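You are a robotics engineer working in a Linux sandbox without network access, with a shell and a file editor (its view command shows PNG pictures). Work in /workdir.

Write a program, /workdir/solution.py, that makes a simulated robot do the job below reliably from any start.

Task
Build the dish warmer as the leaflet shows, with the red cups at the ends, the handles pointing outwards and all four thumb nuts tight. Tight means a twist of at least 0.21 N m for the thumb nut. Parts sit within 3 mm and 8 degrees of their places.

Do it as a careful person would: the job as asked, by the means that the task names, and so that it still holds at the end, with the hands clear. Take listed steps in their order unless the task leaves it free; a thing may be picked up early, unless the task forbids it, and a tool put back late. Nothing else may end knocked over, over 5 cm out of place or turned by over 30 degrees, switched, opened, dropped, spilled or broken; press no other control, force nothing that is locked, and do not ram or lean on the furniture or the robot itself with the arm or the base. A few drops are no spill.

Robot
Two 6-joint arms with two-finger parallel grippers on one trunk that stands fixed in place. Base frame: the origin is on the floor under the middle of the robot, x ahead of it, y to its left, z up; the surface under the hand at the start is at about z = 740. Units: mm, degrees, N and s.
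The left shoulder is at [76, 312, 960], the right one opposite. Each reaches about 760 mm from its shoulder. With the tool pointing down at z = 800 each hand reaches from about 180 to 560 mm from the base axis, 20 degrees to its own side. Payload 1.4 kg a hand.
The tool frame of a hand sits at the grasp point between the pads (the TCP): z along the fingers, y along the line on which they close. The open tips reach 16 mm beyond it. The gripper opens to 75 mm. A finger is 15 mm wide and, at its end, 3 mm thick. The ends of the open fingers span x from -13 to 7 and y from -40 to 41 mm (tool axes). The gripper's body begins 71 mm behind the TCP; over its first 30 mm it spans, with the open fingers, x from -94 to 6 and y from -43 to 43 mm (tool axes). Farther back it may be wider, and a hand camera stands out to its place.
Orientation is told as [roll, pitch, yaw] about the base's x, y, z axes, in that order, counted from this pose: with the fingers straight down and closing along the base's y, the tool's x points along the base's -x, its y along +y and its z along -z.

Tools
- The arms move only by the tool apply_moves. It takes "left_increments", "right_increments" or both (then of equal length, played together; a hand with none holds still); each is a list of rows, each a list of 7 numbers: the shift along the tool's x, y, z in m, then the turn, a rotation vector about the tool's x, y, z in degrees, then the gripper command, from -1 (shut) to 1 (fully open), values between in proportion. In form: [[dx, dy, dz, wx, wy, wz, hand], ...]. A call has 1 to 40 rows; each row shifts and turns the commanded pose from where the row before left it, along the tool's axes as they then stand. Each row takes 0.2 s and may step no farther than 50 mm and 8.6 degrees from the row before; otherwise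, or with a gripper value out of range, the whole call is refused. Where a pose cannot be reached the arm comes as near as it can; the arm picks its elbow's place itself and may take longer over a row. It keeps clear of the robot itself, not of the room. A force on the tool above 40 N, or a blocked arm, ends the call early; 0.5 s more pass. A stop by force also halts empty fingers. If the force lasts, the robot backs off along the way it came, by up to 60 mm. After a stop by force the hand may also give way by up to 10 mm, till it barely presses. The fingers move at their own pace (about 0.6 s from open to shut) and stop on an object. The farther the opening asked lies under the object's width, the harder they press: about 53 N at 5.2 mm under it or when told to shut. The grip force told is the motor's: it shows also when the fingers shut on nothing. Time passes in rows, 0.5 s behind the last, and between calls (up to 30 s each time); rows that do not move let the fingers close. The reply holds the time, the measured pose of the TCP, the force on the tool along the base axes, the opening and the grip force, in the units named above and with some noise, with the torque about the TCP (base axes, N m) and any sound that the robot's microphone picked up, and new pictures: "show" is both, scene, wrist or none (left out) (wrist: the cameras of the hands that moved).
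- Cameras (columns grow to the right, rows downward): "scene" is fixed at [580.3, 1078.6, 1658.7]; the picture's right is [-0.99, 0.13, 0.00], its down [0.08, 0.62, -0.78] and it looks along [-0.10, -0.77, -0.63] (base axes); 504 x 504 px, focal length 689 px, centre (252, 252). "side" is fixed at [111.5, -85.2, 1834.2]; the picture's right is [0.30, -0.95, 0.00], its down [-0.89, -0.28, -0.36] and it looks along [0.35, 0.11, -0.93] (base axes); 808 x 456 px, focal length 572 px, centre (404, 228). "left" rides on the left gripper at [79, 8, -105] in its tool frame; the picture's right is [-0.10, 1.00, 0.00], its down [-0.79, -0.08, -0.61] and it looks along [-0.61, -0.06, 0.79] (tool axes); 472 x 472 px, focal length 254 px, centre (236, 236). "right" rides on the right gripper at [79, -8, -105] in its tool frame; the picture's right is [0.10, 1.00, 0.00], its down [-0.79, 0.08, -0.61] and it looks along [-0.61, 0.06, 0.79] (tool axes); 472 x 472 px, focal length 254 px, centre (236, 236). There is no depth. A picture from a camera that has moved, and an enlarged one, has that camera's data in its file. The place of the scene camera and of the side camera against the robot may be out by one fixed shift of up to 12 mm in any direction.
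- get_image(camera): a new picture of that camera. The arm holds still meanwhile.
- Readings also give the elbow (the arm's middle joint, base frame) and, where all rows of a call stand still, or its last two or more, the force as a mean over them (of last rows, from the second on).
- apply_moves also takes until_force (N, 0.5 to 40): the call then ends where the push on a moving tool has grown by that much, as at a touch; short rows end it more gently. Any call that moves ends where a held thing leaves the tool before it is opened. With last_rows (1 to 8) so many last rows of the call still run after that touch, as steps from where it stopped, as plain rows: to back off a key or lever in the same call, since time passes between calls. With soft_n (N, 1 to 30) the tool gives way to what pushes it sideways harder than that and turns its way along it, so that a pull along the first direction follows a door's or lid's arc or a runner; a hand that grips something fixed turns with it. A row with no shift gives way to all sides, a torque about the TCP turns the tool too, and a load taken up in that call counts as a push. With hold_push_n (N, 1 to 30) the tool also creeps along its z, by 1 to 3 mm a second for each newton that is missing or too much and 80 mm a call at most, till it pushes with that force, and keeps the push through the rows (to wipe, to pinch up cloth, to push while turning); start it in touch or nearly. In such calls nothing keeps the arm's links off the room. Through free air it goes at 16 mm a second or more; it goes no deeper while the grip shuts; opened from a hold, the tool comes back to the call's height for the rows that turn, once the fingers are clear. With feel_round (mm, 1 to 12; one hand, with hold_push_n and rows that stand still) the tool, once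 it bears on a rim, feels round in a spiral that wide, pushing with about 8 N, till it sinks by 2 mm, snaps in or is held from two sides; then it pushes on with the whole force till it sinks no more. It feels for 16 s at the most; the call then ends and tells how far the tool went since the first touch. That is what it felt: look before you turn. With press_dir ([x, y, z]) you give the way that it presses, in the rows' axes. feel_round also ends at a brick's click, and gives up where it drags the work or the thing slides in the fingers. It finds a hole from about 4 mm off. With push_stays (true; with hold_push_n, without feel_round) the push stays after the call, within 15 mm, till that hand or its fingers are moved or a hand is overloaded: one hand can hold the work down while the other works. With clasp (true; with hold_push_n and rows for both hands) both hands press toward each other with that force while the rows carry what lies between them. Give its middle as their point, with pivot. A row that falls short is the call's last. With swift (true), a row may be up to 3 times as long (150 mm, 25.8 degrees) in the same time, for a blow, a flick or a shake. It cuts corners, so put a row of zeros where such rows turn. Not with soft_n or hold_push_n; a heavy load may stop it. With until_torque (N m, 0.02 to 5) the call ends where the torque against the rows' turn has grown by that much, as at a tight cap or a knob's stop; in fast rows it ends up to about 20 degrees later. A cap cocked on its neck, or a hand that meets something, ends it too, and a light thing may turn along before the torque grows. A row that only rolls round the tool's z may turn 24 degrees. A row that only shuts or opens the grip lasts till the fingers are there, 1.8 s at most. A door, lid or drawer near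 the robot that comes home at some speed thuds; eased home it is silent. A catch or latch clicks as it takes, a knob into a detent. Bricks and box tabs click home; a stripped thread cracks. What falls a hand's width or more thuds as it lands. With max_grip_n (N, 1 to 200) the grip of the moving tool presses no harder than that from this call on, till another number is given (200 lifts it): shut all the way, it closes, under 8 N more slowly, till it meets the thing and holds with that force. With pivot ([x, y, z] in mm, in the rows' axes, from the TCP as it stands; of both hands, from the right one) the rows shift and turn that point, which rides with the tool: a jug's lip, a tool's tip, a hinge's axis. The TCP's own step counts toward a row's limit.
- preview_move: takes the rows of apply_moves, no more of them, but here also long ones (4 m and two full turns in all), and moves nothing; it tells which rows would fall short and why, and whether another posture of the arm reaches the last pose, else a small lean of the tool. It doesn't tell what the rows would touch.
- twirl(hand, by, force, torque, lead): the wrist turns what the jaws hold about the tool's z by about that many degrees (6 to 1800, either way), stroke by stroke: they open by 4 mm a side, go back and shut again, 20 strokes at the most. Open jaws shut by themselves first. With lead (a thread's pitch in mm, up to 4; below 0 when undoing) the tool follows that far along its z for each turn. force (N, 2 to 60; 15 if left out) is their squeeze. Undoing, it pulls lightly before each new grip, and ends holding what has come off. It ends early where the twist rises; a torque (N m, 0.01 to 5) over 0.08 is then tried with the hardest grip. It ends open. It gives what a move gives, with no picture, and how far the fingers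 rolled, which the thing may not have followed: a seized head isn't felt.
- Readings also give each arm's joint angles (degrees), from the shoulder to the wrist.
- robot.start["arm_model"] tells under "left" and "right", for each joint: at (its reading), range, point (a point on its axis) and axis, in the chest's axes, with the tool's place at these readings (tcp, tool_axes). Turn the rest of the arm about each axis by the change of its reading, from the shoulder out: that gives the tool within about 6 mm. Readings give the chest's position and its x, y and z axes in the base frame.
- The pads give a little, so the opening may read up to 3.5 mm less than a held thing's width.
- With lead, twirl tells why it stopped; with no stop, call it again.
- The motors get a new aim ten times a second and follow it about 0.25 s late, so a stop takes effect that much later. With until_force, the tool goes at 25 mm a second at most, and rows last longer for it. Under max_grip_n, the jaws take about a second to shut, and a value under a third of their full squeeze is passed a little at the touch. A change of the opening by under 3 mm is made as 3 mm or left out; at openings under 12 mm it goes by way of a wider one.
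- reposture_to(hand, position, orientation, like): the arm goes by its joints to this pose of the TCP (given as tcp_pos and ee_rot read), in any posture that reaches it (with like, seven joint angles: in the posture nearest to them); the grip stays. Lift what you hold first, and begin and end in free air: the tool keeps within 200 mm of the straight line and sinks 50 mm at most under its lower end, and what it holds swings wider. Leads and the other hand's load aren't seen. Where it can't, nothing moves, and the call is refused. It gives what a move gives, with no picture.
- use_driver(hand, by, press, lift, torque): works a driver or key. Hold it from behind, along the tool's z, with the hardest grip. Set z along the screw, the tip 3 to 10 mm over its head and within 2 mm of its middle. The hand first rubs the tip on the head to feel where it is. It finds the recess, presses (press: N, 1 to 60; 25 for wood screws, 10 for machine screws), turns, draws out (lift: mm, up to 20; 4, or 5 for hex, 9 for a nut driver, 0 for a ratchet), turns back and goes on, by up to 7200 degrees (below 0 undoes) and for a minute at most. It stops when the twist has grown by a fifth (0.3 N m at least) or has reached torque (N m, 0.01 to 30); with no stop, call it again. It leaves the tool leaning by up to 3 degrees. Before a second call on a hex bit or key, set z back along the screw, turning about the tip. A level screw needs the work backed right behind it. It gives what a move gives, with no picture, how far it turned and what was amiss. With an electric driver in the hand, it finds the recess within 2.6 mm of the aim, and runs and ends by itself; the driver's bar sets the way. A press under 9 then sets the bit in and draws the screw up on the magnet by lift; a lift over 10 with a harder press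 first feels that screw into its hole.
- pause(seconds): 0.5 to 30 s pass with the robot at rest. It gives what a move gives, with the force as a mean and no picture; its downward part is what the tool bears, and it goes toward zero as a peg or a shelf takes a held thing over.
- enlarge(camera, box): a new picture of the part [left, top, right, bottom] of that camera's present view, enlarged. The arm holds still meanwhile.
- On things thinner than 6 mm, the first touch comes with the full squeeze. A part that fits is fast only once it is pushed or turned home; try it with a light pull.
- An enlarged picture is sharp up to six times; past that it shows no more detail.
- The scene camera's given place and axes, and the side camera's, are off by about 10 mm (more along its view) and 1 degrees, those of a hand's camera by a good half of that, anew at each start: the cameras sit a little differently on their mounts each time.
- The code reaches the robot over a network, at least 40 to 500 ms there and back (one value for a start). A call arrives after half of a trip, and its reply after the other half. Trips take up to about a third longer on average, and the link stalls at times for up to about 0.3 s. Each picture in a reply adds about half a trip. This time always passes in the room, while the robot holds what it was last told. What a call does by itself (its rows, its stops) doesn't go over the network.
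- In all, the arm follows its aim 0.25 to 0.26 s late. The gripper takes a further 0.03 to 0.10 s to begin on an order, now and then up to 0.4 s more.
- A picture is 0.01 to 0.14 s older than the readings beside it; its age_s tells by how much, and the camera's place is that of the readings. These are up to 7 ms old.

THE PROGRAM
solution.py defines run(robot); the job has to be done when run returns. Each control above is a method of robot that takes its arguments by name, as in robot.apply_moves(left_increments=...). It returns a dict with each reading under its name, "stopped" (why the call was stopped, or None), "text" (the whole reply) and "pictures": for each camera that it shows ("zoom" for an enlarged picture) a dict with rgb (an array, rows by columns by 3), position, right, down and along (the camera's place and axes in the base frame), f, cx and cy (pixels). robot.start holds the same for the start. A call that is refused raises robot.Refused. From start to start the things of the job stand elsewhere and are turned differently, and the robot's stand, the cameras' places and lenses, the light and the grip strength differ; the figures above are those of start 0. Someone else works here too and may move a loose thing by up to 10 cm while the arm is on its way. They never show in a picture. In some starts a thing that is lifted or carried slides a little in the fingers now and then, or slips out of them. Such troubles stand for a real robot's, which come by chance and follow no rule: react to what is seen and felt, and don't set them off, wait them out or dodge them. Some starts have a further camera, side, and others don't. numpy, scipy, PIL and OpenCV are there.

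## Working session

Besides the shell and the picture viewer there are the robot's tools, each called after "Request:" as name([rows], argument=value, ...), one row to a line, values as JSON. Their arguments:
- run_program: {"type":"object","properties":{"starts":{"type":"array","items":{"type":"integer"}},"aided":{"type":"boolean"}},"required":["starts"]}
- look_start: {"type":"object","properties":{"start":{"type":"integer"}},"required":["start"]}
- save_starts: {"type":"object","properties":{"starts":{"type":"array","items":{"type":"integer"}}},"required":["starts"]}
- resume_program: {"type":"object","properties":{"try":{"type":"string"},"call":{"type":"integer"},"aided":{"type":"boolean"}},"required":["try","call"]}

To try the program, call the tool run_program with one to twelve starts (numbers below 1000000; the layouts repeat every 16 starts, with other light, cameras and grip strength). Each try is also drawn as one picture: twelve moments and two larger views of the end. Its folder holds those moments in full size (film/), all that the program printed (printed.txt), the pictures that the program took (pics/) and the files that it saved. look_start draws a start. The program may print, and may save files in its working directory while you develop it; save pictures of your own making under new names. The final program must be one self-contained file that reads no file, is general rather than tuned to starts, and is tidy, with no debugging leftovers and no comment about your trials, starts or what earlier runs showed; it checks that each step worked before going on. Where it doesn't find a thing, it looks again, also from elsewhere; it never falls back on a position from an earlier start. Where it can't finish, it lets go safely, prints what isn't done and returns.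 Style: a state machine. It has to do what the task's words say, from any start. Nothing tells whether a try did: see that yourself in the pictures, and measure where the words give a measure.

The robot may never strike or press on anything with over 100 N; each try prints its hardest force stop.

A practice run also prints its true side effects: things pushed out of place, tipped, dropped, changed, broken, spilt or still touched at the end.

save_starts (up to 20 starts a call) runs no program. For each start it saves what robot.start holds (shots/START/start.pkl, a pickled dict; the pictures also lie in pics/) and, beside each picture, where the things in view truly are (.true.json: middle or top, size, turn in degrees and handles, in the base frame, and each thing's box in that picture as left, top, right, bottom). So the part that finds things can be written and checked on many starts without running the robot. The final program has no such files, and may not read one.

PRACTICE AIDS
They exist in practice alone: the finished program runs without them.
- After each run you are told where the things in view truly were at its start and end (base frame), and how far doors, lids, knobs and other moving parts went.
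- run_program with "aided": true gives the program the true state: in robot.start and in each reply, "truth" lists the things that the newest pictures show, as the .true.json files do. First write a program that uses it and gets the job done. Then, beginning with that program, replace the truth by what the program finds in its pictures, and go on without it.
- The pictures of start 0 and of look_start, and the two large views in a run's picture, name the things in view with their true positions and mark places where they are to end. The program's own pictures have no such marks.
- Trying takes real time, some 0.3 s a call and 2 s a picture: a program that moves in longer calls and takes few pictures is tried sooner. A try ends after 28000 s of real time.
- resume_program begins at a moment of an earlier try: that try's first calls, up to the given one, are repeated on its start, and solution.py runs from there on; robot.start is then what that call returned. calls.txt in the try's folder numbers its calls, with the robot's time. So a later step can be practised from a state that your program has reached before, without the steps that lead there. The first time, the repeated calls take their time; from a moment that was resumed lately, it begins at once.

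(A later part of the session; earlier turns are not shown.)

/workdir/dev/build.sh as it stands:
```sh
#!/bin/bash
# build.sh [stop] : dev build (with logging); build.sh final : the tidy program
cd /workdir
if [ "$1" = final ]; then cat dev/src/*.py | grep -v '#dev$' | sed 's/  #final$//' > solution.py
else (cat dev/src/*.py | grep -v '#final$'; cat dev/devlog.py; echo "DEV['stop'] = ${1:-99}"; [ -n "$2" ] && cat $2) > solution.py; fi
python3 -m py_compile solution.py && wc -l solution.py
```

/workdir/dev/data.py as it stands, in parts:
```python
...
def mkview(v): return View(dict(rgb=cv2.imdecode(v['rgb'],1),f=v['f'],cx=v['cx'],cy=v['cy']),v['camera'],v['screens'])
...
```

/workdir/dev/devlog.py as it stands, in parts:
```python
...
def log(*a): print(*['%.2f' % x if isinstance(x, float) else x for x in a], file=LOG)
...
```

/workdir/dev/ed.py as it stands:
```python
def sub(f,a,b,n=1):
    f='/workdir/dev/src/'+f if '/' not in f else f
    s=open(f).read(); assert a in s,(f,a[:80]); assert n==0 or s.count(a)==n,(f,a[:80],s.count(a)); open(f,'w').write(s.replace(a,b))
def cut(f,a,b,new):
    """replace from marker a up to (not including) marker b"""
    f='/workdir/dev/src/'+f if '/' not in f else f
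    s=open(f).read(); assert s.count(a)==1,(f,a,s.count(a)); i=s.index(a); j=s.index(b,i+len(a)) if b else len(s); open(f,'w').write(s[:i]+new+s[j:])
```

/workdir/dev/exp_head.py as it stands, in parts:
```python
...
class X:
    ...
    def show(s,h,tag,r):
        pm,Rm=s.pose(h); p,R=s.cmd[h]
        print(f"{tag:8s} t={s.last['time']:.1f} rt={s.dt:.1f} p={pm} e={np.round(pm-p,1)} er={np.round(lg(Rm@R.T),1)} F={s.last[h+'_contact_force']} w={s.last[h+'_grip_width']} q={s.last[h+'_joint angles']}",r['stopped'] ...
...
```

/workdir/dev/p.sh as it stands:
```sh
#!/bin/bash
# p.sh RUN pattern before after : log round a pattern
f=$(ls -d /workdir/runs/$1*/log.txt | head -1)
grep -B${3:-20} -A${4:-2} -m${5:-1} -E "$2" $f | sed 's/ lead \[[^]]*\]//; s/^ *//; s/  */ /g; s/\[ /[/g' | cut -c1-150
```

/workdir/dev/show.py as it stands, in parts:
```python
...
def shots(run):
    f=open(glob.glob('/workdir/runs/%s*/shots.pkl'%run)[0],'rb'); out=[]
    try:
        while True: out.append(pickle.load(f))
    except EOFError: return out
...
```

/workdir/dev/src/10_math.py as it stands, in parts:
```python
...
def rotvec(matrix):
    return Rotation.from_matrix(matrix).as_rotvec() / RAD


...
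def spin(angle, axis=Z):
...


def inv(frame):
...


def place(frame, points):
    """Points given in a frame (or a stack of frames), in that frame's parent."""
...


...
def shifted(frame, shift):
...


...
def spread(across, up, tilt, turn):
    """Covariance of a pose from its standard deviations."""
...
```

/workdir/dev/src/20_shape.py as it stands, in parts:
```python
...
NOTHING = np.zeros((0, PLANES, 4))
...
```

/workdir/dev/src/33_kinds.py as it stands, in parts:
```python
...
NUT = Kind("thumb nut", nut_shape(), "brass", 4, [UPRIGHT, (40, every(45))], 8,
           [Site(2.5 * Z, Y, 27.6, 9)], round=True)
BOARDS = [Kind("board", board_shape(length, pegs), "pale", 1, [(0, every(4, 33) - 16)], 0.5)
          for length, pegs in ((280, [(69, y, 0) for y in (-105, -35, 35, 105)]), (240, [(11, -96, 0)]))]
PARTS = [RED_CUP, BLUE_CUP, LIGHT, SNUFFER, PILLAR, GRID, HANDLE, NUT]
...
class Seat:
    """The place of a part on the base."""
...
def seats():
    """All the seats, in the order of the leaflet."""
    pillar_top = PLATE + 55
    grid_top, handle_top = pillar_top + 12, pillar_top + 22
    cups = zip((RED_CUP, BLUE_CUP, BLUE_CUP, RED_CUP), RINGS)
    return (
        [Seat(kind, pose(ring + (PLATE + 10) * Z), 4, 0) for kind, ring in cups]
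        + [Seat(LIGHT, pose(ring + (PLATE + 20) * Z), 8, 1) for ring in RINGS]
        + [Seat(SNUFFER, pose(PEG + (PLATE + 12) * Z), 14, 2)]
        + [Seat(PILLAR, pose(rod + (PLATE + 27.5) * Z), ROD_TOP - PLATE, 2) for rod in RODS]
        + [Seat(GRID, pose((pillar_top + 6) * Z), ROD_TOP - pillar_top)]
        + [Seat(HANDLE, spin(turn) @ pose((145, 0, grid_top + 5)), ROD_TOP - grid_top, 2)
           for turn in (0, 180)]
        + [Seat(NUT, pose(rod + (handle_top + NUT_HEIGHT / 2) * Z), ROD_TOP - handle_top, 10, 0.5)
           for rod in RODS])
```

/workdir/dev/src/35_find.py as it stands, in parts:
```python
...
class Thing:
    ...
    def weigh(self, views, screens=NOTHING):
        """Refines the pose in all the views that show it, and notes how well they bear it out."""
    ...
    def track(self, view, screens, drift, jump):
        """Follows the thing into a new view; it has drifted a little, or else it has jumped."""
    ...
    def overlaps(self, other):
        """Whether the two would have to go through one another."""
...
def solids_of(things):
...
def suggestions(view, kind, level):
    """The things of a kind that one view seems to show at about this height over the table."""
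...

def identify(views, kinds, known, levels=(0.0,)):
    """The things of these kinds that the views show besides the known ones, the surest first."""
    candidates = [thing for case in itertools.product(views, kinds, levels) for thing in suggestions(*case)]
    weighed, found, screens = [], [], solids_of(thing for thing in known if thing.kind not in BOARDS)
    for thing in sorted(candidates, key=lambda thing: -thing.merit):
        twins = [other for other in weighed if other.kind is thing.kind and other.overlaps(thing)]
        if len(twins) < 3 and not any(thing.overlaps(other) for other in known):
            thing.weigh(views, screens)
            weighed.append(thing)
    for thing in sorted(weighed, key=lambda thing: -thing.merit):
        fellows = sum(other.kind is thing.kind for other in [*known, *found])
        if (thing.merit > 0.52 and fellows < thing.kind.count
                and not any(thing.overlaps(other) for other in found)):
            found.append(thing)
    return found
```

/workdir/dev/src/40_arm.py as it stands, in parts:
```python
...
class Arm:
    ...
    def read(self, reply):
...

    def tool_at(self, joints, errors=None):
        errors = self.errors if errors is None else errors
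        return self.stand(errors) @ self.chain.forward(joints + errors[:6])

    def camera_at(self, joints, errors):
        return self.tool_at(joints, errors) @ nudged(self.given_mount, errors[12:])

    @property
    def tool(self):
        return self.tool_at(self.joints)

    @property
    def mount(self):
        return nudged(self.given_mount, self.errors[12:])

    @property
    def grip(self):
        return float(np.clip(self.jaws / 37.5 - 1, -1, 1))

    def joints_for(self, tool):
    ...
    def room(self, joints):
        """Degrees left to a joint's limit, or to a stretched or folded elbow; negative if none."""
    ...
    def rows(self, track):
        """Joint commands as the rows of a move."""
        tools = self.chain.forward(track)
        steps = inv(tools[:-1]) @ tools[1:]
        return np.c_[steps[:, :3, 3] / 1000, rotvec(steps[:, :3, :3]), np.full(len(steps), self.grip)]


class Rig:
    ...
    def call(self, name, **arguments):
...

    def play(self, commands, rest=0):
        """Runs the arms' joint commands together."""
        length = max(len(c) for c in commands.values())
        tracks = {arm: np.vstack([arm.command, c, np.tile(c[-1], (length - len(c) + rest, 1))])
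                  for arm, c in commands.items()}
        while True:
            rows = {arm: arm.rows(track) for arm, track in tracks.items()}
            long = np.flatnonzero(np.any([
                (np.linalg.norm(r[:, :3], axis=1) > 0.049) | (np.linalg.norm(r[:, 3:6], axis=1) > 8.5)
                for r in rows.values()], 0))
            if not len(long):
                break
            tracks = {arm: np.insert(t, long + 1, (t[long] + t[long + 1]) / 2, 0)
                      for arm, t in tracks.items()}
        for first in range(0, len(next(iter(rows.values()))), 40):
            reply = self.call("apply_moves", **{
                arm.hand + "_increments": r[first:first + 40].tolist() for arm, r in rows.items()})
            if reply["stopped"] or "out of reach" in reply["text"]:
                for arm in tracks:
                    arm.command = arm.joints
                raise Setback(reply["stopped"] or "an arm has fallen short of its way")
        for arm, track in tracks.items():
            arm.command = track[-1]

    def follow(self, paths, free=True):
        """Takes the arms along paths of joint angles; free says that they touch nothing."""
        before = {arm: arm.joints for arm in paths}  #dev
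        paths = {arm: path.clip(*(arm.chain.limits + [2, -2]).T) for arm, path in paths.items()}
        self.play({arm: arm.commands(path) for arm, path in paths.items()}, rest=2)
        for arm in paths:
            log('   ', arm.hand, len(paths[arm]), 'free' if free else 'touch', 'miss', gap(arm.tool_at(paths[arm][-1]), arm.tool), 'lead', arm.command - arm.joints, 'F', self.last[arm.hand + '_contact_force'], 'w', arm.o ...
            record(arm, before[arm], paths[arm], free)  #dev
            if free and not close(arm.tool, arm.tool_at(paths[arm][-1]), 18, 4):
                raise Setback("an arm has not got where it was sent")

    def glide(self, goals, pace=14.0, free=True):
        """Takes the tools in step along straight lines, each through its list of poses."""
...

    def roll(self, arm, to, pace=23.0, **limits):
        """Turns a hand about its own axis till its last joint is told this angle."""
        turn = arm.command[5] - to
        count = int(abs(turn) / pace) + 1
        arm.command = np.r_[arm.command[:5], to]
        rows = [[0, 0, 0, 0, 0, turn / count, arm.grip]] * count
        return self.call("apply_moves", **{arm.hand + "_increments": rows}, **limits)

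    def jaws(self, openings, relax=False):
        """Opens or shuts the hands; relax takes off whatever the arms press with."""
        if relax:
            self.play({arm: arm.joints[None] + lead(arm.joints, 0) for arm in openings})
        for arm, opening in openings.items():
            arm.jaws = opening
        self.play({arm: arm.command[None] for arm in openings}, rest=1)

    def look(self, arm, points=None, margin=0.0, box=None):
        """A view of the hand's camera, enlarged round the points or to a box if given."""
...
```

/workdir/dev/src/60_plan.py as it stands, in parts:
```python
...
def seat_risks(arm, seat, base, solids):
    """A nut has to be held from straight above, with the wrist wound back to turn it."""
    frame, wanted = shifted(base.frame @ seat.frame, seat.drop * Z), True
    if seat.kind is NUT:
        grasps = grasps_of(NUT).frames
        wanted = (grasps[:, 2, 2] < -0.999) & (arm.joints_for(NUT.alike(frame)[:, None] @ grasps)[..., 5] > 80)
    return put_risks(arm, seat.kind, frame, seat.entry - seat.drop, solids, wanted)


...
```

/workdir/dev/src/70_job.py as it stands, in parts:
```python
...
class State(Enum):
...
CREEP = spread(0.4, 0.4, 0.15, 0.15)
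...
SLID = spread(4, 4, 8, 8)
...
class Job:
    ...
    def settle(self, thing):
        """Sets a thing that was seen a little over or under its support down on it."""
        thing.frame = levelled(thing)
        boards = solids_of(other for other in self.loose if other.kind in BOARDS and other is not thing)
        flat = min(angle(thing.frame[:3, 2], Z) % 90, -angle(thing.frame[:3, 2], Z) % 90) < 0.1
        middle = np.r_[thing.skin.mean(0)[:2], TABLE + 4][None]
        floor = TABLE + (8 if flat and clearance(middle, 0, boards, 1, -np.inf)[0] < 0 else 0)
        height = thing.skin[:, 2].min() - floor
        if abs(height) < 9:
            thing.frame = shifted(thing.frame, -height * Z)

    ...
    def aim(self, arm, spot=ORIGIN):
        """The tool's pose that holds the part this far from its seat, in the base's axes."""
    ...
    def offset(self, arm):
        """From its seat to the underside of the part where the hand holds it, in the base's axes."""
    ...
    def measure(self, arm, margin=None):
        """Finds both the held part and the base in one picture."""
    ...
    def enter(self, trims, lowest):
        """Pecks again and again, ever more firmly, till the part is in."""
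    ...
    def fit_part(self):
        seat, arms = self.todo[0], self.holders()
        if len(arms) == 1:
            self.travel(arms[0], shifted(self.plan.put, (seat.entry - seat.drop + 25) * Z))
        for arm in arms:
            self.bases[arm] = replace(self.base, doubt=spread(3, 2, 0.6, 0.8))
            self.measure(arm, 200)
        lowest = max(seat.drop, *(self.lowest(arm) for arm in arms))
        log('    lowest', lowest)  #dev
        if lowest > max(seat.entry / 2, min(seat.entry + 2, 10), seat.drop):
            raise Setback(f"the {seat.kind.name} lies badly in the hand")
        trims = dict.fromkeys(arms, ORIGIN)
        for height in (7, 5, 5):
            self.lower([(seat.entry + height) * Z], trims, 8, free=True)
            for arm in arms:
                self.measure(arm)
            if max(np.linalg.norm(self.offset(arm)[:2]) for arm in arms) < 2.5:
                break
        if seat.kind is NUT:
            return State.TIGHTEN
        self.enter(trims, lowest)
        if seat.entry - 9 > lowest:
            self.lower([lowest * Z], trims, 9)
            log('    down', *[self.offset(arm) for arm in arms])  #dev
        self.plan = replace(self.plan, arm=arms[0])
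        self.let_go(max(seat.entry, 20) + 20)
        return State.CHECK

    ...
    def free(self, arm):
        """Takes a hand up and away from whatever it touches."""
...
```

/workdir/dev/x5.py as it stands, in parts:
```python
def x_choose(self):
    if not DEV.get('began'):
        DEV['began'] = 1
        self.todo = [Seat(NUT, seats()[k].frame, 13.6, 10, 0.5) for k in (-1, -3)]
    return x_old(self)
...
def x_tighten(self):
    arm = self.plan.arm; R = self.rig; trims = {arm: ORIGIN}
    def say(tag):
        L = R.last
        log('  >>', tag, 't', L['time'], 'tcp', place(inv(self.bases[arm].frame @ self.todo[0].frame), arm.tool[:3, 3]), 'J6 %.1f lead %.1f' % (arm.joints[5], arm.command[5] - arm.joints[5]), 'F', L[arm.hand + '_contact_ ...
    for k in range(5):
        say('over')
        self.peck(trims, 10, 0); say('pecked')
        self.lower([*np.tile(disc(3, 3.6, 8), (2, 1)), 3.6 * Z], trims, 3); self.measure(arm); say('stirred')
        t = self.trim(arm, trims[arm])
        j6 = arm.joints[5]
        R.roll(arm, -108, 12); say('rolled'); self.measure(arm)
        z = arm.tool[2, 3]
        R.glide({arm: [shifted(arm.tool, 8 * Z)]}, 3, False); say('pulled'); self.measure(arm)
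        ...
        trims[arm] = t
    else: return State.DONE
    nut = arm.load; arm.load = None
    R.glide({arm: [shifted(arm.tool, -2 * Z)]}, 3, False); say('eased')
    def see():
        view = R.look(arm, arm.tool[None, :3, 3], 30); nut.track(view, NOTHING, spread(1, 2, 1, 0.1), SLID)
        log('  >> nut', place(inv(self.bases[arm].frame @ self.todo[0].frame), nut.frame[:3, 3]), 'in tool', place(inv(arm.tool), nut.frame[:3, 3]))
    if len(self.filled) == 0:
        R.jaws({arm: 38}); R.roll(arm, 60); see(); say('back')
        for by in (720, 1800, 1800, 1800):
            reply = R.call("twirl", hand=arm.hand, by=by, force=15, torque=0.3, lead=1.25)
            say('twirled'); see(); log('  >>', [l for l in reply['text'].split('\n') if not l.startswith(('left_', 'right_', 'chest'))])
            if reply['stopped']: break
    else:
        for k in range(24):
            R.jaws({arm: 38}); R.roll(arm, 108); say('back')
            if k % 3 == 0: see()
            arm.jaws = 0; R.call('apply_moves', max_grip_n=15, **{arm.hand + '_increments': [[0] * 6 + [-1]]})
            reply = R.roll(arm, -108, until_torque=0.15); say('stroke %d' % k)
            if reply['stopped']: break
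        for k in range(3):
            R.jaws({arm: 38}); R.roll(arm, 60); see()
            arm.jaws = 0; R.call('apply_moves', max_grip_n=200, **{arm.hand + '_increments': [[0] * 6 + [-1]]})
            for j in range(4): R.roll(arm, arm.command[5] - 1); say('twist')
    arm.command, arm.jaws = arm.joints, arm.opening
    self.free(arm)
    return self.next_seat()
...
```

View /tmp/v.png

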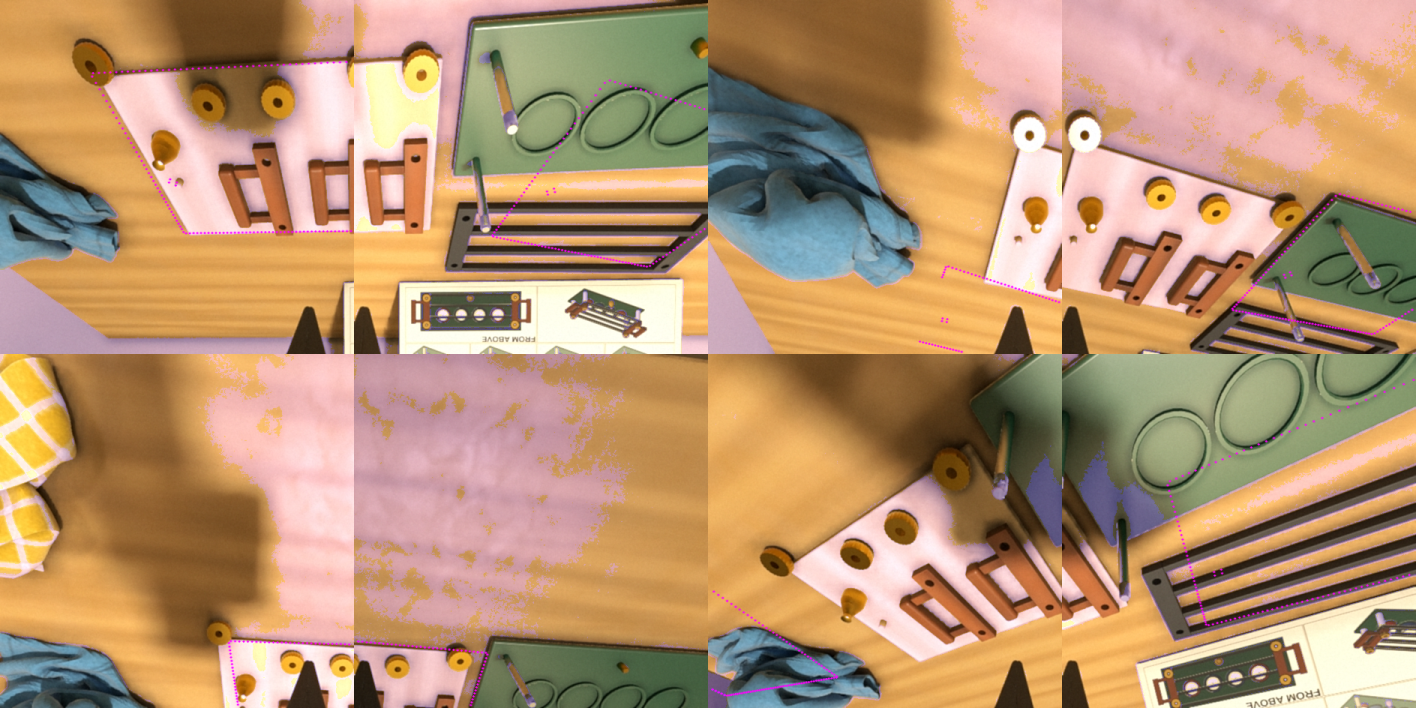

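```bash
cd /workdir; cat > /tmp/e4.py <<'E'
exec(open('dev/ed.py').read())
sub('40_arm.py','turn = arm.command[5] - to','turn = to - arm.command[5]')
sub('60_plan.py','[..., 5] > 80)','[..., 5] < -70)')
sub('33_kinds.py','ROD_TOP - handle_top, 10, 0.5)','ROD_TOP - handle_top, 6)')
cut('35_find.py','def identify(',None,'''def compatible(things, known):
    """The things of the greatest merit that can all be there together, the surest first."""
    clash = lru_cache(maxsize=None)(Thing.overlaps)

    def admitted(order):
        found = []
        for thing in order:
            fellows = sum(other.kind is thing.kind for other in [*known, *found])
            if fellows < thing.kind.count and not any(clash(thing, other) for other in found):
                found.append(thing)
        return found

    ranked, best = sorted(things, key=lambda thing: -thing.merit), []
    for thing in ranked:
        best = max(best, admitted([thing, *best, *ranked]),
                   key=lambda found: sum(one.merit - 0.5 for one in found))
    return sorted(best, key=lambda thing: -thing.merit)


def identify(views, kinds, known, levels=(0.0,)):
    """The things of these kinds that the views show besides the known ones."""
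    candidates = [thing for case in itertools.product(views, kinds, levels) for thing in suggestions(*case)]
    weighed, screens = [], solids_of(thing for thing in known if thing.kind not in BOARDS)
    for thing in sorted(candidates, key=lambda thing: -thing.merit):
        twins = [other for other in weighed if other.kind is thing.kind and other.overlaps(thing)]
        if len(twins) < 3 and not any(thing.overlaps(other) for other in known):
            thing.weigh(views, screens)
            weighed.append(thing)
    return compatible([thing for thing in weighed if thing.merit > 0.52], known)
''')
sub('70_job.py','if abs(height) < 9:','if abs(height) < 5:')
sub('70_job.py','''        if seat.kind is NUT:
            return State.TIGHTEN
        self.enter(trims, lowest)
''','''        self.enter(trims, lowest)
        if seat.kind is NUT:
            return State.TIGHTEN
''')
X='/workdir/dev/x5.py'
cut(X,'    for k in range(5):','    def see():','''    say('on'); R.roll(arm, 108, 12); say('rolled'); self.measure(arm)
    R.glide({arm: [shifted(arm.tool, 6 * Z)]}, 3, False); say('pulled'); self.measure(arm)
    nut = arm.load; arm.load = None
    R.glide({arm: [shifted(arm.tool, -2 * Z)]}, 3, False); say('eased')
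''')
sub(X,'13.6, 10, 0.5','13.6, 6')
sub(X,'R.roll(arm, 60); see(); say','R.roll(arm, 0); see(); say')
sub(X,'R.roll(arm, 108); say(\'back\')','R.roll(arm, -108); say(\'back\')')
sub(X,'R.roll(arm, -108, until','R.roll(arm, 108, until')
sub(X,'arm.command[5] - 1)','arm.command[5] + 1)')
E
python3 /tmp/e4.py; dev/build.sh 20 dev/x5.py; cat > dev/t_sv.py <<'E'
import sys; A=sys.argv[1:]; sys.argv=sys.argv[:1]
exec(open('/workdir/dev/show.py').read())
for r in A:
    S=shots(r); VV=[mkview(s) for s in S if s['tag']=='survey'][:12]; t=time.time()
    F=identify(VV,PARTS+BOARDS,[]); print(r,'%.0fs'%(time.time()-t),len(F),[(f.kind.name,round(float(f.merit),2),f.frame[:3,3].round().tolist()) for f in F if f.kind in BOARDS or f.merit<.66])
E
python3 dev/t_sv.py 027_start13
```

```text
2257 solution.py
027_start13 21s 22 [('board', 0.69, [525.0, 337.0, 745.0]), ('board', 0.68, [530.0, -315.0, 747.0]), ('thumb nut', 0.66, [438.0, -212.0, 751.0]), ('blue cup', 0.65, [416.0, 464.0, 755.0]), ('thumb nut', 0.59, [424.0, -431.0, 749.0])]
```

Request:
run_program(starts=[15,14])

```text
start 15: the program ran to its end; ended at 377 s after 194 calls; force stops 0; side effects: none; picture: runs/028_start15/film.png
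truly, at the start (base frame, mm): warmer base middle [491.0, -52.0, 792.0], turned -88.0 degrees; top grid middle [647.0, -48.0, 746.0], turned -92.0 degrees; candle cup middle [464.0, 320.0, 758.0], turned -90.0 degrees; tea light middle [530.0, 433.0, 754.0], turned 75.0 degrees; candle cup middle [442.0, 434.0, 756.0], turned -152.0 degrees; tea light middle [561.0, 332.0, 756.0], turned 47.0 degrees; candle cup middle [396.0, 167.0, 750.0], turned -125.0 degrees; tea light middle [536.0, 250.0, 756.0], turned -90.0 degrees; candle cup middle [393.0, 249.0, 750.0], turned -108.0 degrees; tea light middle [536.0, 194.0, 756.0], turned -4.0 degrees; china pillar middle [664.0, 343.0, 749.0], turned -95.0 degrees; china pillar middle [527.0, 383.0, 775.0], turned 3.0 degrees; china pillar middle [645.0, 273.0, 767.0], turned 58.0 degrees; china pillar middle [642.0, 169.0, 767.0], turned -138.0 degrees; wooden handle middle [599.0, -267.0, 756.0], turned 88.0 degrees; wooden handle middle [601.0, -387.0, 756.0], turned 82.0 degrees
truly, at the end (base frame, mm): warmer base middle [343.0, -6.0, 792.0], turned -88.0 degrees; top grid middle [647.0, -48.0, 746.0], turned -92.0 degrees; candle cup middle [464.0, 320.0, 758.0], turned -90.0 degrees; tea light middle [530.0, 433.0, 754.0], turned 75.0 degrees; candle cup middle [442.0, 434.0, 756.0], turned -152.0 degrees; tea light middle [561.0, 332.0, 756.0], turned 47.0 degrees; candle cup middle [397.0, 188.0, 750.0], turned -123.0 degrees; tea light middle [536.0, 250.0, 756.0], turned -90.0 degrees; candle cup middle [393.0, 249.0, 750.0], turned -108.0 degrees; tea light middle [536.0, 194.0, 756.0], turned -4.0 degrees; china pillar middle [664.0, 343.0, 749.0], turned -95.0 degrees; china pillar middle [527.0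, 383.0, 775.0], turned 3.0 degrees; china pillar middle [645.0, 273.0, 767.0], turned 58.0 degrees; china pillar middle [642.0, 169.0, 767.0], turned -138.0 degrees; wooden handle middle [605.0, -292.0, 756.0], turned 93.0 degrees; wooden handle middle [617.0, -411.0, 756.0], turned 86.0 degrees

start 14: the program ran to its end; ended at 774 s after 424 calls; force stops 0; side effects: dw nut2 on the floor; dw nut3 is still touched; picture: runs/028_start14/film.png
truly, at the start (base frame, mm): warmer base middle [469.0, -46.0, 792.0], turned -86.0 degrees; top grid middle [640.0, -56.0, 746.0], turned -85.0 degrees; candle cup middle [367.0, 295.0, 750.0], turned 32.0 degrees; tea light middle [530.0, 431.0, 754.0], turned 152.0 degrees; candle cup middle [423.0, 390.0, 756.0], turned 70.0 degrees; tea light middle [550.0, 327.0, 756.0], turned 97.0 degrees; candle cup middle [393.0, 198.0, 750.0], turned -57.0 degrees; tea light middle [536.0, 250.0, 756.0], turned -90.0 degrees; candle cup middle [464.0, 250.0, 758.0], turned -90.0 degrees; tea light middle [560.0, 191.0, 756.0], turned -38.0 degrees; china pillar middle [593.0, 390.0, 775.0], turned -90.0 degrees; china pillar middle [616.0, 342.0, 775.0], turned 173.0 degrees; china pillar middle [637.0, 195.0, 767.0], turned 115.0 degrees; china pillar middle [616.0, 154.0, 775.0], turned -137.0 degrees; wooden handle middle [563.0, -284.0, 756.0], turned -91.0 degrees; wooden handle middle [561.0, -377.0, 756.0], turned -91.0 degrees
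truly, at the end (base frame, mm): warmer base middle [358.0, -5.0, 792.0], turned -89.0 degrees; top grid middle [640.0, -56.0, 746.0], turned -85.0 degrees; candle cup middle [367.0, 295.0, 750.0], turned 32.0 degrees; tea light middle [530.0, 431.0, 754.0], turned 152.0 degrees; candle cup middle [423.0, 390.0, 756.0], turned 70.0 degrees; tea light middle [550.0, 327.0, 756.0], turned 97.0 degrees; candle cup middle [391.0, 224.0, 750.0], turned -49.0 degrees; tea light middle [536.0, 250.0, 756.0], turned -90.0 degrees; candle cup middle [464.0, 250.0, 758.0], turned -90.0 degrees; tea light middle [560.0, 191.0, 756.0], turned -38.0 degrees; china pillar middle [593.0, 390.0, 775.0], turned -90.0 degrees; china pillar middle [616.0, 342.0, 775.0], turned 173.0 degrees; china pillar middle [637.0, 195.0, 767.0], turned 115.0 degrees; china pillar middle [616.0, 154.0, 775.0], turned -137.0 degrees; wooden handle middle [572.0, -303.0, 756.0], turned -90.0 degrees; wooden handle middle [572.0, -396.0, 756.0], turned -90.0 degrees
```

```bash
cd /workdir; for s in 15 14; do echo "=== $s"; grep -E '^(SETBACK|CRASH|  plan|  >>|    !!|    stuck|    gripped|== T|  haul)' runs/028_start$s/log.txt | sed 's/  */ /g; s/\[ /[/g' | cut -c1-200 | head -48; done
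```

```text
=== 15
 haul 0.12 [350. -40. 740.] -90.00 height 8.00
 gripped [7.6, 7.6] 8
 plan thumb nut right 0.04 direct [438. -400. 755.] lean 0/0 put [303. -182. 857.]
 gripped [26.6] 27.60
== TIGHTEN call 98 t 176.60 cpu 32.43
 >> on t 176.60 tcp [-0.65 -0.09 20.57] J6 -72.7 lead -0.7 F [-1.1, 1.3, 6.6] T [-0.11, 0.1, -0.05] w 26.60 59.10
 >> rolled t 180.60 tcp [-1.34 -0.36 19.59] J6 85.6 lead 22.4 F [1.3, -1.0, 7.6] T [0.0, -0.39, 0.05] w 26.60 58.80
 >> pulled t 182.80 tcp [55.49 17.12 21.76] J6 69.6 lead 16.1 F [-4.0, 9.6, -12.8] T [0.3, 0.11, -0.15] w 26.60 58.70
SETBACK the base is not where it was
 haul 0.08 [350. -40. 740.] -90.00 height 8.00
 gripped [7.6, 7.6] 8
 plan thumb nut right 0.17 direct [462. -322. 755.] lean 0/0 put [301. -189. 857.]
SETBACK the thumb nut is not where it was
 plan thumb nut right 0.36 direct [472. -274. 755.] lean 0/0 put [301. -189. 857.]
SETBACK the thumb nut is not where it was
 plan thumb nut right 0.49 direct [471. -357. 755.] lean 0/0 put [301. -189. 857.]
 gripped [26.6] 27.60
 stuck [0.86 -1.53 13.1 ] trim [0. 0. 0.]
== TIGHTEN call 173 t 324.70 cpu 43.80
 >> on t 324.70 tcp [0.4 0.36 21.27] J6 -107.0 lead 0.3 F [-5.8, -4.9, 4.5] T [0.23, -0.33, 0.09] w 26.60 58.90
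 >> rolled t 329.10 tcp [-1.41 -0.88 20.67] J6 85.2 lead 22.8 F [2.4, -1.3, 6.1] T [0.38, -0.43, 0.09] w 26.60 59.00
 >> pulled t 331.20 tcp [46.93 33.83 22.32] J6 72.0 lead 13.2 F [-6.6, 8.1, -11.8] T [0.19, 0.26, -0.12] w 26.30 59.30
SETBACK the base is not where it was
 plan thumb nut right 0.26 direct [443. -466. 755.] lean 0/0 put [307. -160. 862.]
SETBACK the thumb nut is not where it was
=== 14
 haul 0.18 [350. -10. 740.] -90.00 height 40.00
 gripped [7.8, 7.8] 8
 plan thumb nut right 0.04 direct [455. -279. 755.] lean 0/0 put [303. -156. 857.]
 gripped [26.7] 27.60
== TIGHTEN call 100 t 187.50 cpu 33.39
 >> on t 187.50 tcp [-1.09 -0.73 19.89] J6 -78.1 lead -0.8 F [-1.2, -0.3, 6.2] T [-0.07, 0.12, -0.07] w 26.70 55.90
 >> rolled t 191.90 tcp [-1.4 -1.4 18.67] J6 86.2 lead 21.8 F [2.8, -0.7, 8.3] T [0.11, -0.35, 0.09] w 26.70 56.10
 >> pulled t 194.30 tcp [59.65 27.23 19.64] J6 71.6 lead 14.5 F [-4.7, 6.3, -11.2] T [0.25, 0.36, -0.1] w 26.70 56.00
SETBACK the base is not where it was
 plan thumb nut right 0.19 direct [345. -391. 747.] lean 0/0 put [303. -156. 857.]
 gripped [26.0] 27.60
== TIGHTEN call 154 t 289.50 cpu 52.23
 >> on t 289.50 tcp [-0.26 -0.67 20.68] J6 -108.2 lead -0.2 F [-1.0, 1.0, 6.5] T [-0.28, 0.21, -0.06] w 26.00 55.70
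 >> rolled t 294.30 tcp [-0.16 -0.86 19.95] J6 89.1 lead 18.9 F [3.2, -0.2, 7.7] T [-0.13, -0.17, 0.07] w 26.00 55.90
 >> pulled t 296.80 tcp [52.94 28.47 21.72] J6 77.5 lead 11.5 F [-9.8, 5.7, -11.1] T [0.27, 0.11, -0.08] w 26.00 55.90
SETBACK the base is not where it was
 haul 0.08 [350. -10. 740.] -90.00 height 8.00
 gripped [7.8, 7.4] 8
 plan thumb nut right 0.35 direct [466. -165. 747.] lean 0/0 put [311. -156. 857.]
 gripped [26.4] 27.60
== TIGHTEN call 205 t 396.00 cpu 60.72
 >> on t 396.00 tcp [0.86 0.23 21.64] J6 -78.4 lead -0.6 F [-0.5, 2.1, 6.2] T [-0.06, 0.13, -0.06] w 26.40 55.80
 >> rolled t 400.30 tcp [-2.25 -1.46 20.66] J6 86.6 lead 21.4 F [2.8, -0.1, 8.2] T [0.02, -0.25, 0.09] w 26.40 56.30
 >> pulled t 402.70 tcp [49.88 19.78 22. ] J6 71.8 lead 14.8 F [-4.8, 11.4, -14.6] T [0.22, 0.08, -0.07] w 26.40 55.80
 >> eased t 405.00 tcp [36.63 5.76 16.09] J6 59.8 lead 12.0 F [-5.9, 17.5, -1.7] T [0.1, 0.1, -0.14] w 26.00 55.70
 >> nut [3.95 -2.69 2.92] in tool [27.36 77.57 17.91]
 >> back t 407.70 tcp [85.24 18.77 7.2 ] J6 -2.4 lead 2.4 F [-5.5, 0.2, -0.1] T [0.03, -0.08, -0.03] w 38.10 0.10
 !! twirl the jaws are shut, and hold nothing | fingers rolled: 0.0 strokes: 0 stopped: the jaws are shut, and hold nothing
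 >> twirled t 412.20 tcp [88.03 18.4 7.78] J6 -6.2 lead 6.2 F [-3.6, -0.2, -0.5] T [0.04, -0.02, -0.02] w 0.00 8.90
 >> nut [3.95 -2.69 2.92] in tool [21.7 81.89 19.01]
 >> ['time: 412.2', 'fingers rolled: 0.0', 'strokes: 0', 'stopped: the jaws are shut, and hold nothing']
 plan thumb nut right 0.14 direct [497. -467. 755.] lean 0/0 put [307. 134. 857.]
 gripped [26.4] 27.60
SETBACK the base is not where it was
 haul 0.08 [350. -10. 740.] -90.00 height 8.00
 gripped [7.8, 7.8] 8
 plan thumb nut right 0.27 direct [483. -446. 755.] lean 0/0 put [309. 136. 857.]
SETBACK the thumb nut is not where it was
 plan thumb nut right 0.43 relay [480. -91. 747.] lean 30/30 put [269. 234. 761.]
 gripped [26.7] 27.60
 plan thumb nut left 0.32 direct [269. 241. 747.] lean 0/0 put [309. 136. 857.]
 gripped [26.7] 27.60
 !! apply_moves stopped in row 7 (left hand): the held thing left the tool; the commanded pose is now the measured one | left joints allow a turn about the tool's z of: [60.0, -180.0] heard: thud stop
 !! sound heard thud
SETBACK the thumb nut has slipped out of the hand
 !! sound heard thud
 plan thumb nut right 0.34 relay [419. -481. 751.] lean 22/22 put [243. 59. 761.]
SETBACK the thumb nut is not where it was
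```

```bash
cd /workdir; dev/p.sh 028_start15 SETBACK 14 10; grep -E '^(9[6-9]|10[0-6]) ' runs/028_start15/text.txt | cut -c1-300; sed -n 97,106p runs/028_start15/calls.txt
```

```text
track base sup 0.73 seen 0.37 [-0.76 0.29 -0.4 0.13 0.17 0.02] #26
offset [-0.64 -0.06 6.44] tilt 0.37
== TIGHTEN call 98 t 176.60 cpu 32.43
>> on t 176.60 tcp [-0.65 -0.09 20.57] J6 -72.7 lead -0.7 F [-1.1, 1.3, 6.6] T [-0.11, 0.1, -0.05] w 26.60 59.10
>> rolled t 180.60 tcp [-1.34 -0.36 19.59] J6 85.6 lead 22.4 F [1.3, -1.0, 7.6] T [0.0, -0.39, 0.05] w 26.60 58.80
track thumb nut sup 0.82 seen 0.79 [-0.01 0.06 0.25 -0.41 0. 0.02] #27
in hand [-0.05 0.03 14.06] [-0. 0. -1.]
track base sup 0.79 seen 0.21 [-1.28 1.18 -0.94 0.01 0.28 0.22] #28
offset [-0.48 -0.02 6.21] tilt 0.60
right 3 touch miss [17.12 -55.84 -4.5 6.19 1.26 0.05] F [-4.0, 9.6, -12.8] w 26.60
>> pulled t 182.80 tcp [55.49 17.12 21.76] J6 69.6 lead 16.1 F [-4.0, 9.6, -12.8] T [0.3, 0.11, -0.15] w 26.60 58.70
track thumb nut sup 0.87 seen 0.79 [-0.45 0.97 0.5 -6.86 -1.13 0.05] #29
in hand [1.07 -0.06 13.7 ] [0.12 0.02 -0.99]
track base sup 0.26 seen 0.17 [18.85 -43.43 -2.58 -0.45 0.28 -0.1 ] #30
SETBACK the base is not where it was
== RECOVER call 102 t 182.80 cpu 32.85
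right 6 touch miss [23.77 -79.09 -34.66 0.15 2.9 0.7 ] F [0.9, 6.6, -23.2] w 26.00
== CHOOSE call 105 t 187.30 cpu 32.86
== SEARCH call 105 t 187.30 cpu 32.86
right 29 free miss [-0.97 -1.09 -1.76 -0.48 0.72 -0.32] F [3.8, 0.8, 3.0] w 26.00
searched base [(np.float64(0.6), array([320., -104., 739.]), 0)]
right 7 free miss [-2.42 0.91 -2.07 0.15 0.45 0.36] F [-1.9, -7.3, -3.5] w 26.00
searched base [(np.float64(0.68), array([320., -106., 739.]), 0)]
== CHOOSE call 109 t 200.00 cpu 39.10
== SET_DOWN call 109 t 200.00 cpu 39.11
97 apply_moves ["right joints allow a turn about the tool's z of: [200.0, -40.0]"]
99 apply_moves ["right joints allow a turn about the tool's z of: [20.0, -220.0]"]
101 apply_moves ["right joints allow a turn about the tool's z of: [50.0, -200.0]"]
103 reposture_to []
104 apply_moves ["right joints allow a turn about the tool's z of: [60.0, -180.0]"]
105 reposture_to []
106 apply_moves ["right joints allow a turn about the tool's z of: [240.0, 0.0]"]
97 176.6 s apply_moves
98 176.7 s enlarge
99 180.6 s apply_moves
100 180.7 s enlarge
101 182.8 s apply_moves
102 182.8 s enlarge
103 183.9 s reposture_to
104 186.5 s apply_moves
105 187.3 s reposture_to
106 194.3 s apply_moves
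```

```bash
cd /workdir; grep -n -B8 -A22 "left the tool" runs/028_start14/log.txt | sed 's/ lead \[[^]]*\]//; s/  */ /g; s/\[ /[/g' | cut -c1-170 | head -60; grep -n 'thud' runs/028_start14/text.txt | cut -c1-150
```

```text
427- track thumb nut sup 0.70 seen 1.00 [-3. 0.66 -0.26 1.1 1.52 -0. ] #113
428- left 5 free miss [-0.32 0.96 -1.35 0.11 0.22 -0.02] F [-0.4, -0.2, 2.7] w 41.50
429- left 2 touch miss [0.45 -0.18 -0.67 0.03 0.15 0.08] F [0.4, 0.1, 3.6] w 41.50
430- gripped [26.7] 27.60
431- left 6 free miss [0.09 0.38 0.88 -0. -0. 0.1 ] F [-0.4, 0.6, -3.7] w 26.70
432- track thumb nut sup 0.62 seen 0.81 [-0.15 0.29 -0.96 1.36 0.57 -0.01] #114
433- in hand [1.02 -0.1 12.88] [-0.02 -0.01 -1. ]
434-== FIT call 316 t 599.10 cpu 71.95
435: !! apply_moves stopped in row 7 (left hand): the held thing left the tool; the commanded pose is now the measured one | left joints allow a turn about the tool's z o
436- !! sound heard thud
437-SETBACK the thumb nut has slipped out of the hand
438-== RECOVER call 317 t 602.10 cpu 71.96
439- !! sound heard thud
440- left 7 touch miss [-0.64 0.67 -0.11 -0.1 -0.01 -0. ] F [-1.1, 1.3, -3.2] w 8.10
441-== CHOOSE call 322 t 608.70 cpu 71.97
442-== SEARCH call 322 t 608.70 cpu 71.98
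443- left 17 free miss [0.48 1.33 -0.74 0.06 0.06 -0.41] F [-7.1, -2.0, -0.2] w 0.00
444- searched thumb nut []
445- left 11 free miss [0.09 -0.79 1.42 -0.51 -0.01 -0.56] F [3.8, -4.6, 0.3] w 0.00
446- searched thumb nut []
447- left 9 free miss [0.45 -0.31 1.01 0.04 -0.4 -0.26] F [2.2, -1.9, 3.2] w 0.00
448- searched thumb nut []
449- left 14 free miss [0.33 0.4 -1.6 0.18 -0.03 -0.34] F [-1.0, -5.2, 0.0] w 0.00
450- searched thumb nut []
451-== SURVEY call 330 t 625.10 cpu 72.27
452- left 23 free miss [1.61 2.06 -0.1 0.13 -0.24 0.55] F [0.5, 1.6, -3.0] w 0.00
453- right 6 free miss [-0.19 0.01 0.73 -0.19 0.06 0.18] F [-5.7, -1.6, -3.5] w 0.00
454- right 5 free miss [0.04 -1.18 0.71 0.16 -0.26 -0.42] F [-6.3, 3.4, -3.3] w 0.00
455- right 4 free miss [0.11 -0.77 0.21 -0.25 -0.26 0.2 ] F [5.4, -0.6, 3.1] w 0.00
456- right 3 free miss [-0.81 1.14 0.64 0.06 0.02 -0.2 ] F [5.5, -3.4, 2.5] w 0.00
457- left 6 free miss [-1.16 -1.48 -2.48 0.23 0.28 -0.48] F [-5.8, 2.1, -3.4] w 0.00
202:317 apply_moves ["left joints allow a turn about the tool's z of: [60.0, -180.0]", 'heard: thud', 'stopped in row 7 (left hand): the held thing le
203:318 apply_moves ["left joints allow a turn about the tool's z of: [60.0, -180.0]", 'heard: thud']
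```

View /workdir/runs/028_start14/film.png

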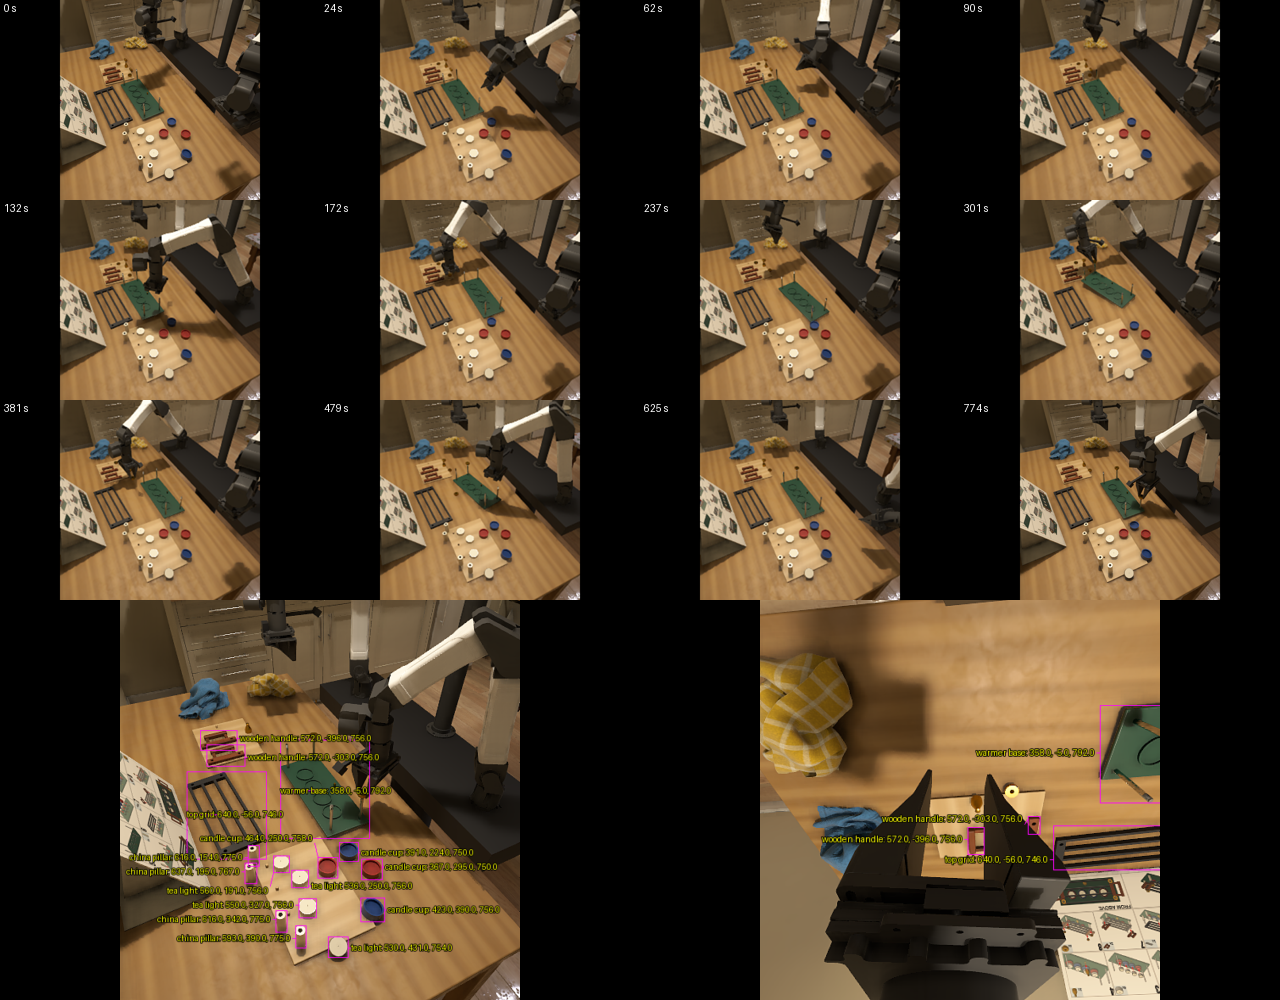

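```bash
cd /workdir; cat > /tmp/e5.py <<'E'
exec(open('dev/ed.py').read())
A='40_arm.py'
cut(A,'    def roll(self','    def jaws(','')
sub(A,'def play(self, commands, rest=0):','def play(self, commands, rest=0, **options):')
sub(A,'''            reply = self.call("apply_moves", **{
''','''            reply = self.call("apply_moves", **options, **{
''')
sub(A,'def follow(self, paths, free=True):','def follow(self, paths, free=True, **options):')
sub(A,'for arm, path in paths.items()}, rest=2)','for arm, path in paths.items()}, 2, **options)')
sub(A,'''    @property
    def grip(self):
        return float(np.clip(self.jaws / 37.5 - 1, -1, 1))

''','')
sub(A,'''        return np.c_[steps[:, :3, 3] / 1000, rotvec(steps[:, :3, :3]), np.full(len(steps), self.grip)]
''','''        grip = np.full(len(steps), np.clip(self.jaws / 37.5 - 1, -1, 1))
        return np.c_[steps[:, :3, 3] / 1000, rotvec(steps[:, :3, :3]), grip]
''')
E
python3 /tmp/e5.py
cat > dev/x5.py <<'E'
def x_choose(self):
    if not DEV.get('began') and self.todo[0].kind is not NUT:
        self.todo = [Seat(NUT, seats()[k].frame, 13.6, 6) for k in (-1, -3)]
    return x_old(self)
x_old = Job.choose; Job.choose = x_choose
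MODE = 'own'
def x_tighten(self):
    arm = self.plan.arm; R = self.rig
    self.todo = [Seat(NUT, seats()[-1].frame, 13.6, 6)]
    def say(tag):
        L = R.last
        log('  >>', tag, 't', L['time'], 'tcp', place(inv(self.bases[arm].frame @ self.todo[0].frame), arm.tool[:3, 3]), 'J6 %.1f lead %.1f' % (arm.joints[5], arm.command[5] - arm.joints[5]), 'F', L[arm.hand + '_contact_force'], 'T', L[arm.hand + '_wrist_torque'], 'w', arm.opening, L[arm.hand + '_grip_force'])
    def turn(way, sink=0, most=250, **o):
        axis = self.bases[arm].frame @ self.todo[0].frame
        start = self.aim(arm, (self.offset(arm)[2] - sink) * Z) if arm.load else arm.tool
        angles = np.arange(0, most, 7.5)
        path = arm.joints_for(axis @ spin(-way * angles) @ inv(axis) @ start)
        ok = arm.room(path) > 0; ok[:3] = True
        path = path[np.logical_and.accumulate(ok)]
        log('  >> turn', way * 7.5 * (len(path) - 1))
        R.follow({arm: path}, False, **o)
    say('on'); turn(1, 5); say('rolled'); self.measure(arm)
    R.glide({arm: [shifted(arm.tool, 6 * Z)]}, 3, False); say('pulled'); self.measure(arm)
    nut = arm.load; arm.load = None
    R.glide({arm: [shifted(arm.tool, -1 * Z)]}, 3, False); say('eased')
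    def see():
        view = R.look(arm, arm.tool[None, :3, 3], 38); nut.track(view, NOTHING, spread(1, 2, 1, 0.1), SLID)
        self.bases[arm].track(view, nut.solids, CREEP * 4, spread(3, .5, .2, 1.5))
        log('  >> nut', place(inv(self.bases[arm].frame @ self.todo[0].frame), nut.frame[:3, 3]), 'in tool', place(inv(arm.tool), nut.frame[:3, 3]), 'base', self.bases[arm].frame[:2, 3])
    if MODE == 'twirl':
        R.jaws({arm: 38}); turn(-1, 0, 100); see(); say('back')
        for by in (720, 1800, 1800):
            reply = R.call("twirl", hand=arm.hand, by=by, force=15, torque=0.3, lead=1.5)
            say('twirled'); see(); log('  >>', [l for l in reply['text'].split('\n') if not l.startswith(('left_', 'right_', 'chest'))])
            if reply['stopped']: break
    else:
        for k in range(10):
            R.jaws({arm: 38}); turn(-1); say('back'); see()
            arm.jaws = 0; R.play({arm: arm.command[None]}, 1, max_grip_n=20); say('shut')
            try: turn(1, until_torque=0.2)
            except Setback as e: log('  >>', e); say('stopped'); break
            say('stroke %d' % k)
        for k in range(2):
            R.jaws({arm: 38}); turn(-1, 0, 100); see()
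            arm.jaws = 0; R.play({arm: arm.command[None]}, 1, max_grip_n=200)
            for j in range(3): turn(1, 0, 8); say('twist')
    arm.command, arm.jaws = arm.joints, arm.opening
    self.free(arm)
    return State.DONE
Job.tighten = x_tighten
E
echo /workdir/runs/028_start15/state0098.pkl > dev/resume.txt; dev/build.sh 20 dev/x5.py
```

```text
2257 solution.py
```

Request:
resume_program(try="028_start15", call=98)

```text
start 15: the program ran to its end; ended at 404 s after 68 calls; force stops 0; side effects: none; picture: runs/029_start15/film.png
truly, at the start (base frame, mm): warmer base middle [491.0, -52.0, 792.0], turned -88.0 degrees; top grid middle [647.0, -48.0, 746.0], turned -92.0 degrees; candle cup middle [464.0, 320.0, 758.0], turned -90.0 degrees; tea light middle [530.0, 433.0, 754.0], turned 75.0 degrees; candle cup middle [442.0, 434.0, 756.0], turned -152.0 degrees; tea light middle [561.0, 332.0, 756.0], turned 47.0 degrees; candle cup middle [396.0, 167.0, 750.0], turned -125.0 degrees; tea light middle [536.0, 250.0, 756.0], turned -90.0 degrees; candle cup middle [393.0, 249.0, 750.0], turned -108.0 degrees; tea light middle [536.0, 194.0, 756.0], turned -4.0 degrees; china pillar middle [664.0, 343.0, 749.0], turned -95.0 degrees; china pillar middle [527.0, 383.0, 775.0], turned 3.0 degrees; china pillar middle [645.0, 273.0, 767.0], turned 58.0 degrees; china pillar middle [642.0, 169.0, 767.0], turned -138.0 degrees; wooden handle middle [599.0, -267.0, 756.0], turned 88.0 degrees; wooden handle middle [601.0, -387.0, 756.0], turned 82.0 degrees
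truly, at the end (base frame, mm): warmer base middle [341.0, -31.0, 792.0], turned -89.0 degrees; top grid middle [647.0, -48.0, 746.0], turned -92.0 degrees; candle cup middle [464.0, 320.0, 758.0], turned -90.0 degrees; tea light middle [530.0, 433.0, 754.0], turned 75.0 degrees; candle cup middle [442.0, 434.0, 756.0], turned -152.0 degrees; tea light middle [561.0, 332.0, 756.0], turned 47.0 degrees; candle cup middle [396.0, 167.0, 750.0], turned -125.0 degrees; tea light middle [536.0, 250.0, 756.0], turned -90.0 degrees; candle cup middle [393.0, 249.0, 750.0], turned -108.0 degrees; tea light middle [536.0, 194.0, 756.0], turned -4.0 degrees; china pillar middle [664.0, 343.0, 749.0], turned -95.0 degrees; china pillar middle [527.0, 383.0, 775.0], turned 3.0 degrees; china pillar middle [645.0, 273.0, 767.0], turned 58.0 degrees; china pillar middle [642.0, 169.0, 767.0], turned -138.0 degrees; wooden handle middle [599.0, -267.0, 756.0], turned 88.0 degrees; wooden handle middle [601.0, -387.0, 756.0], turned 82.0 degrees
```

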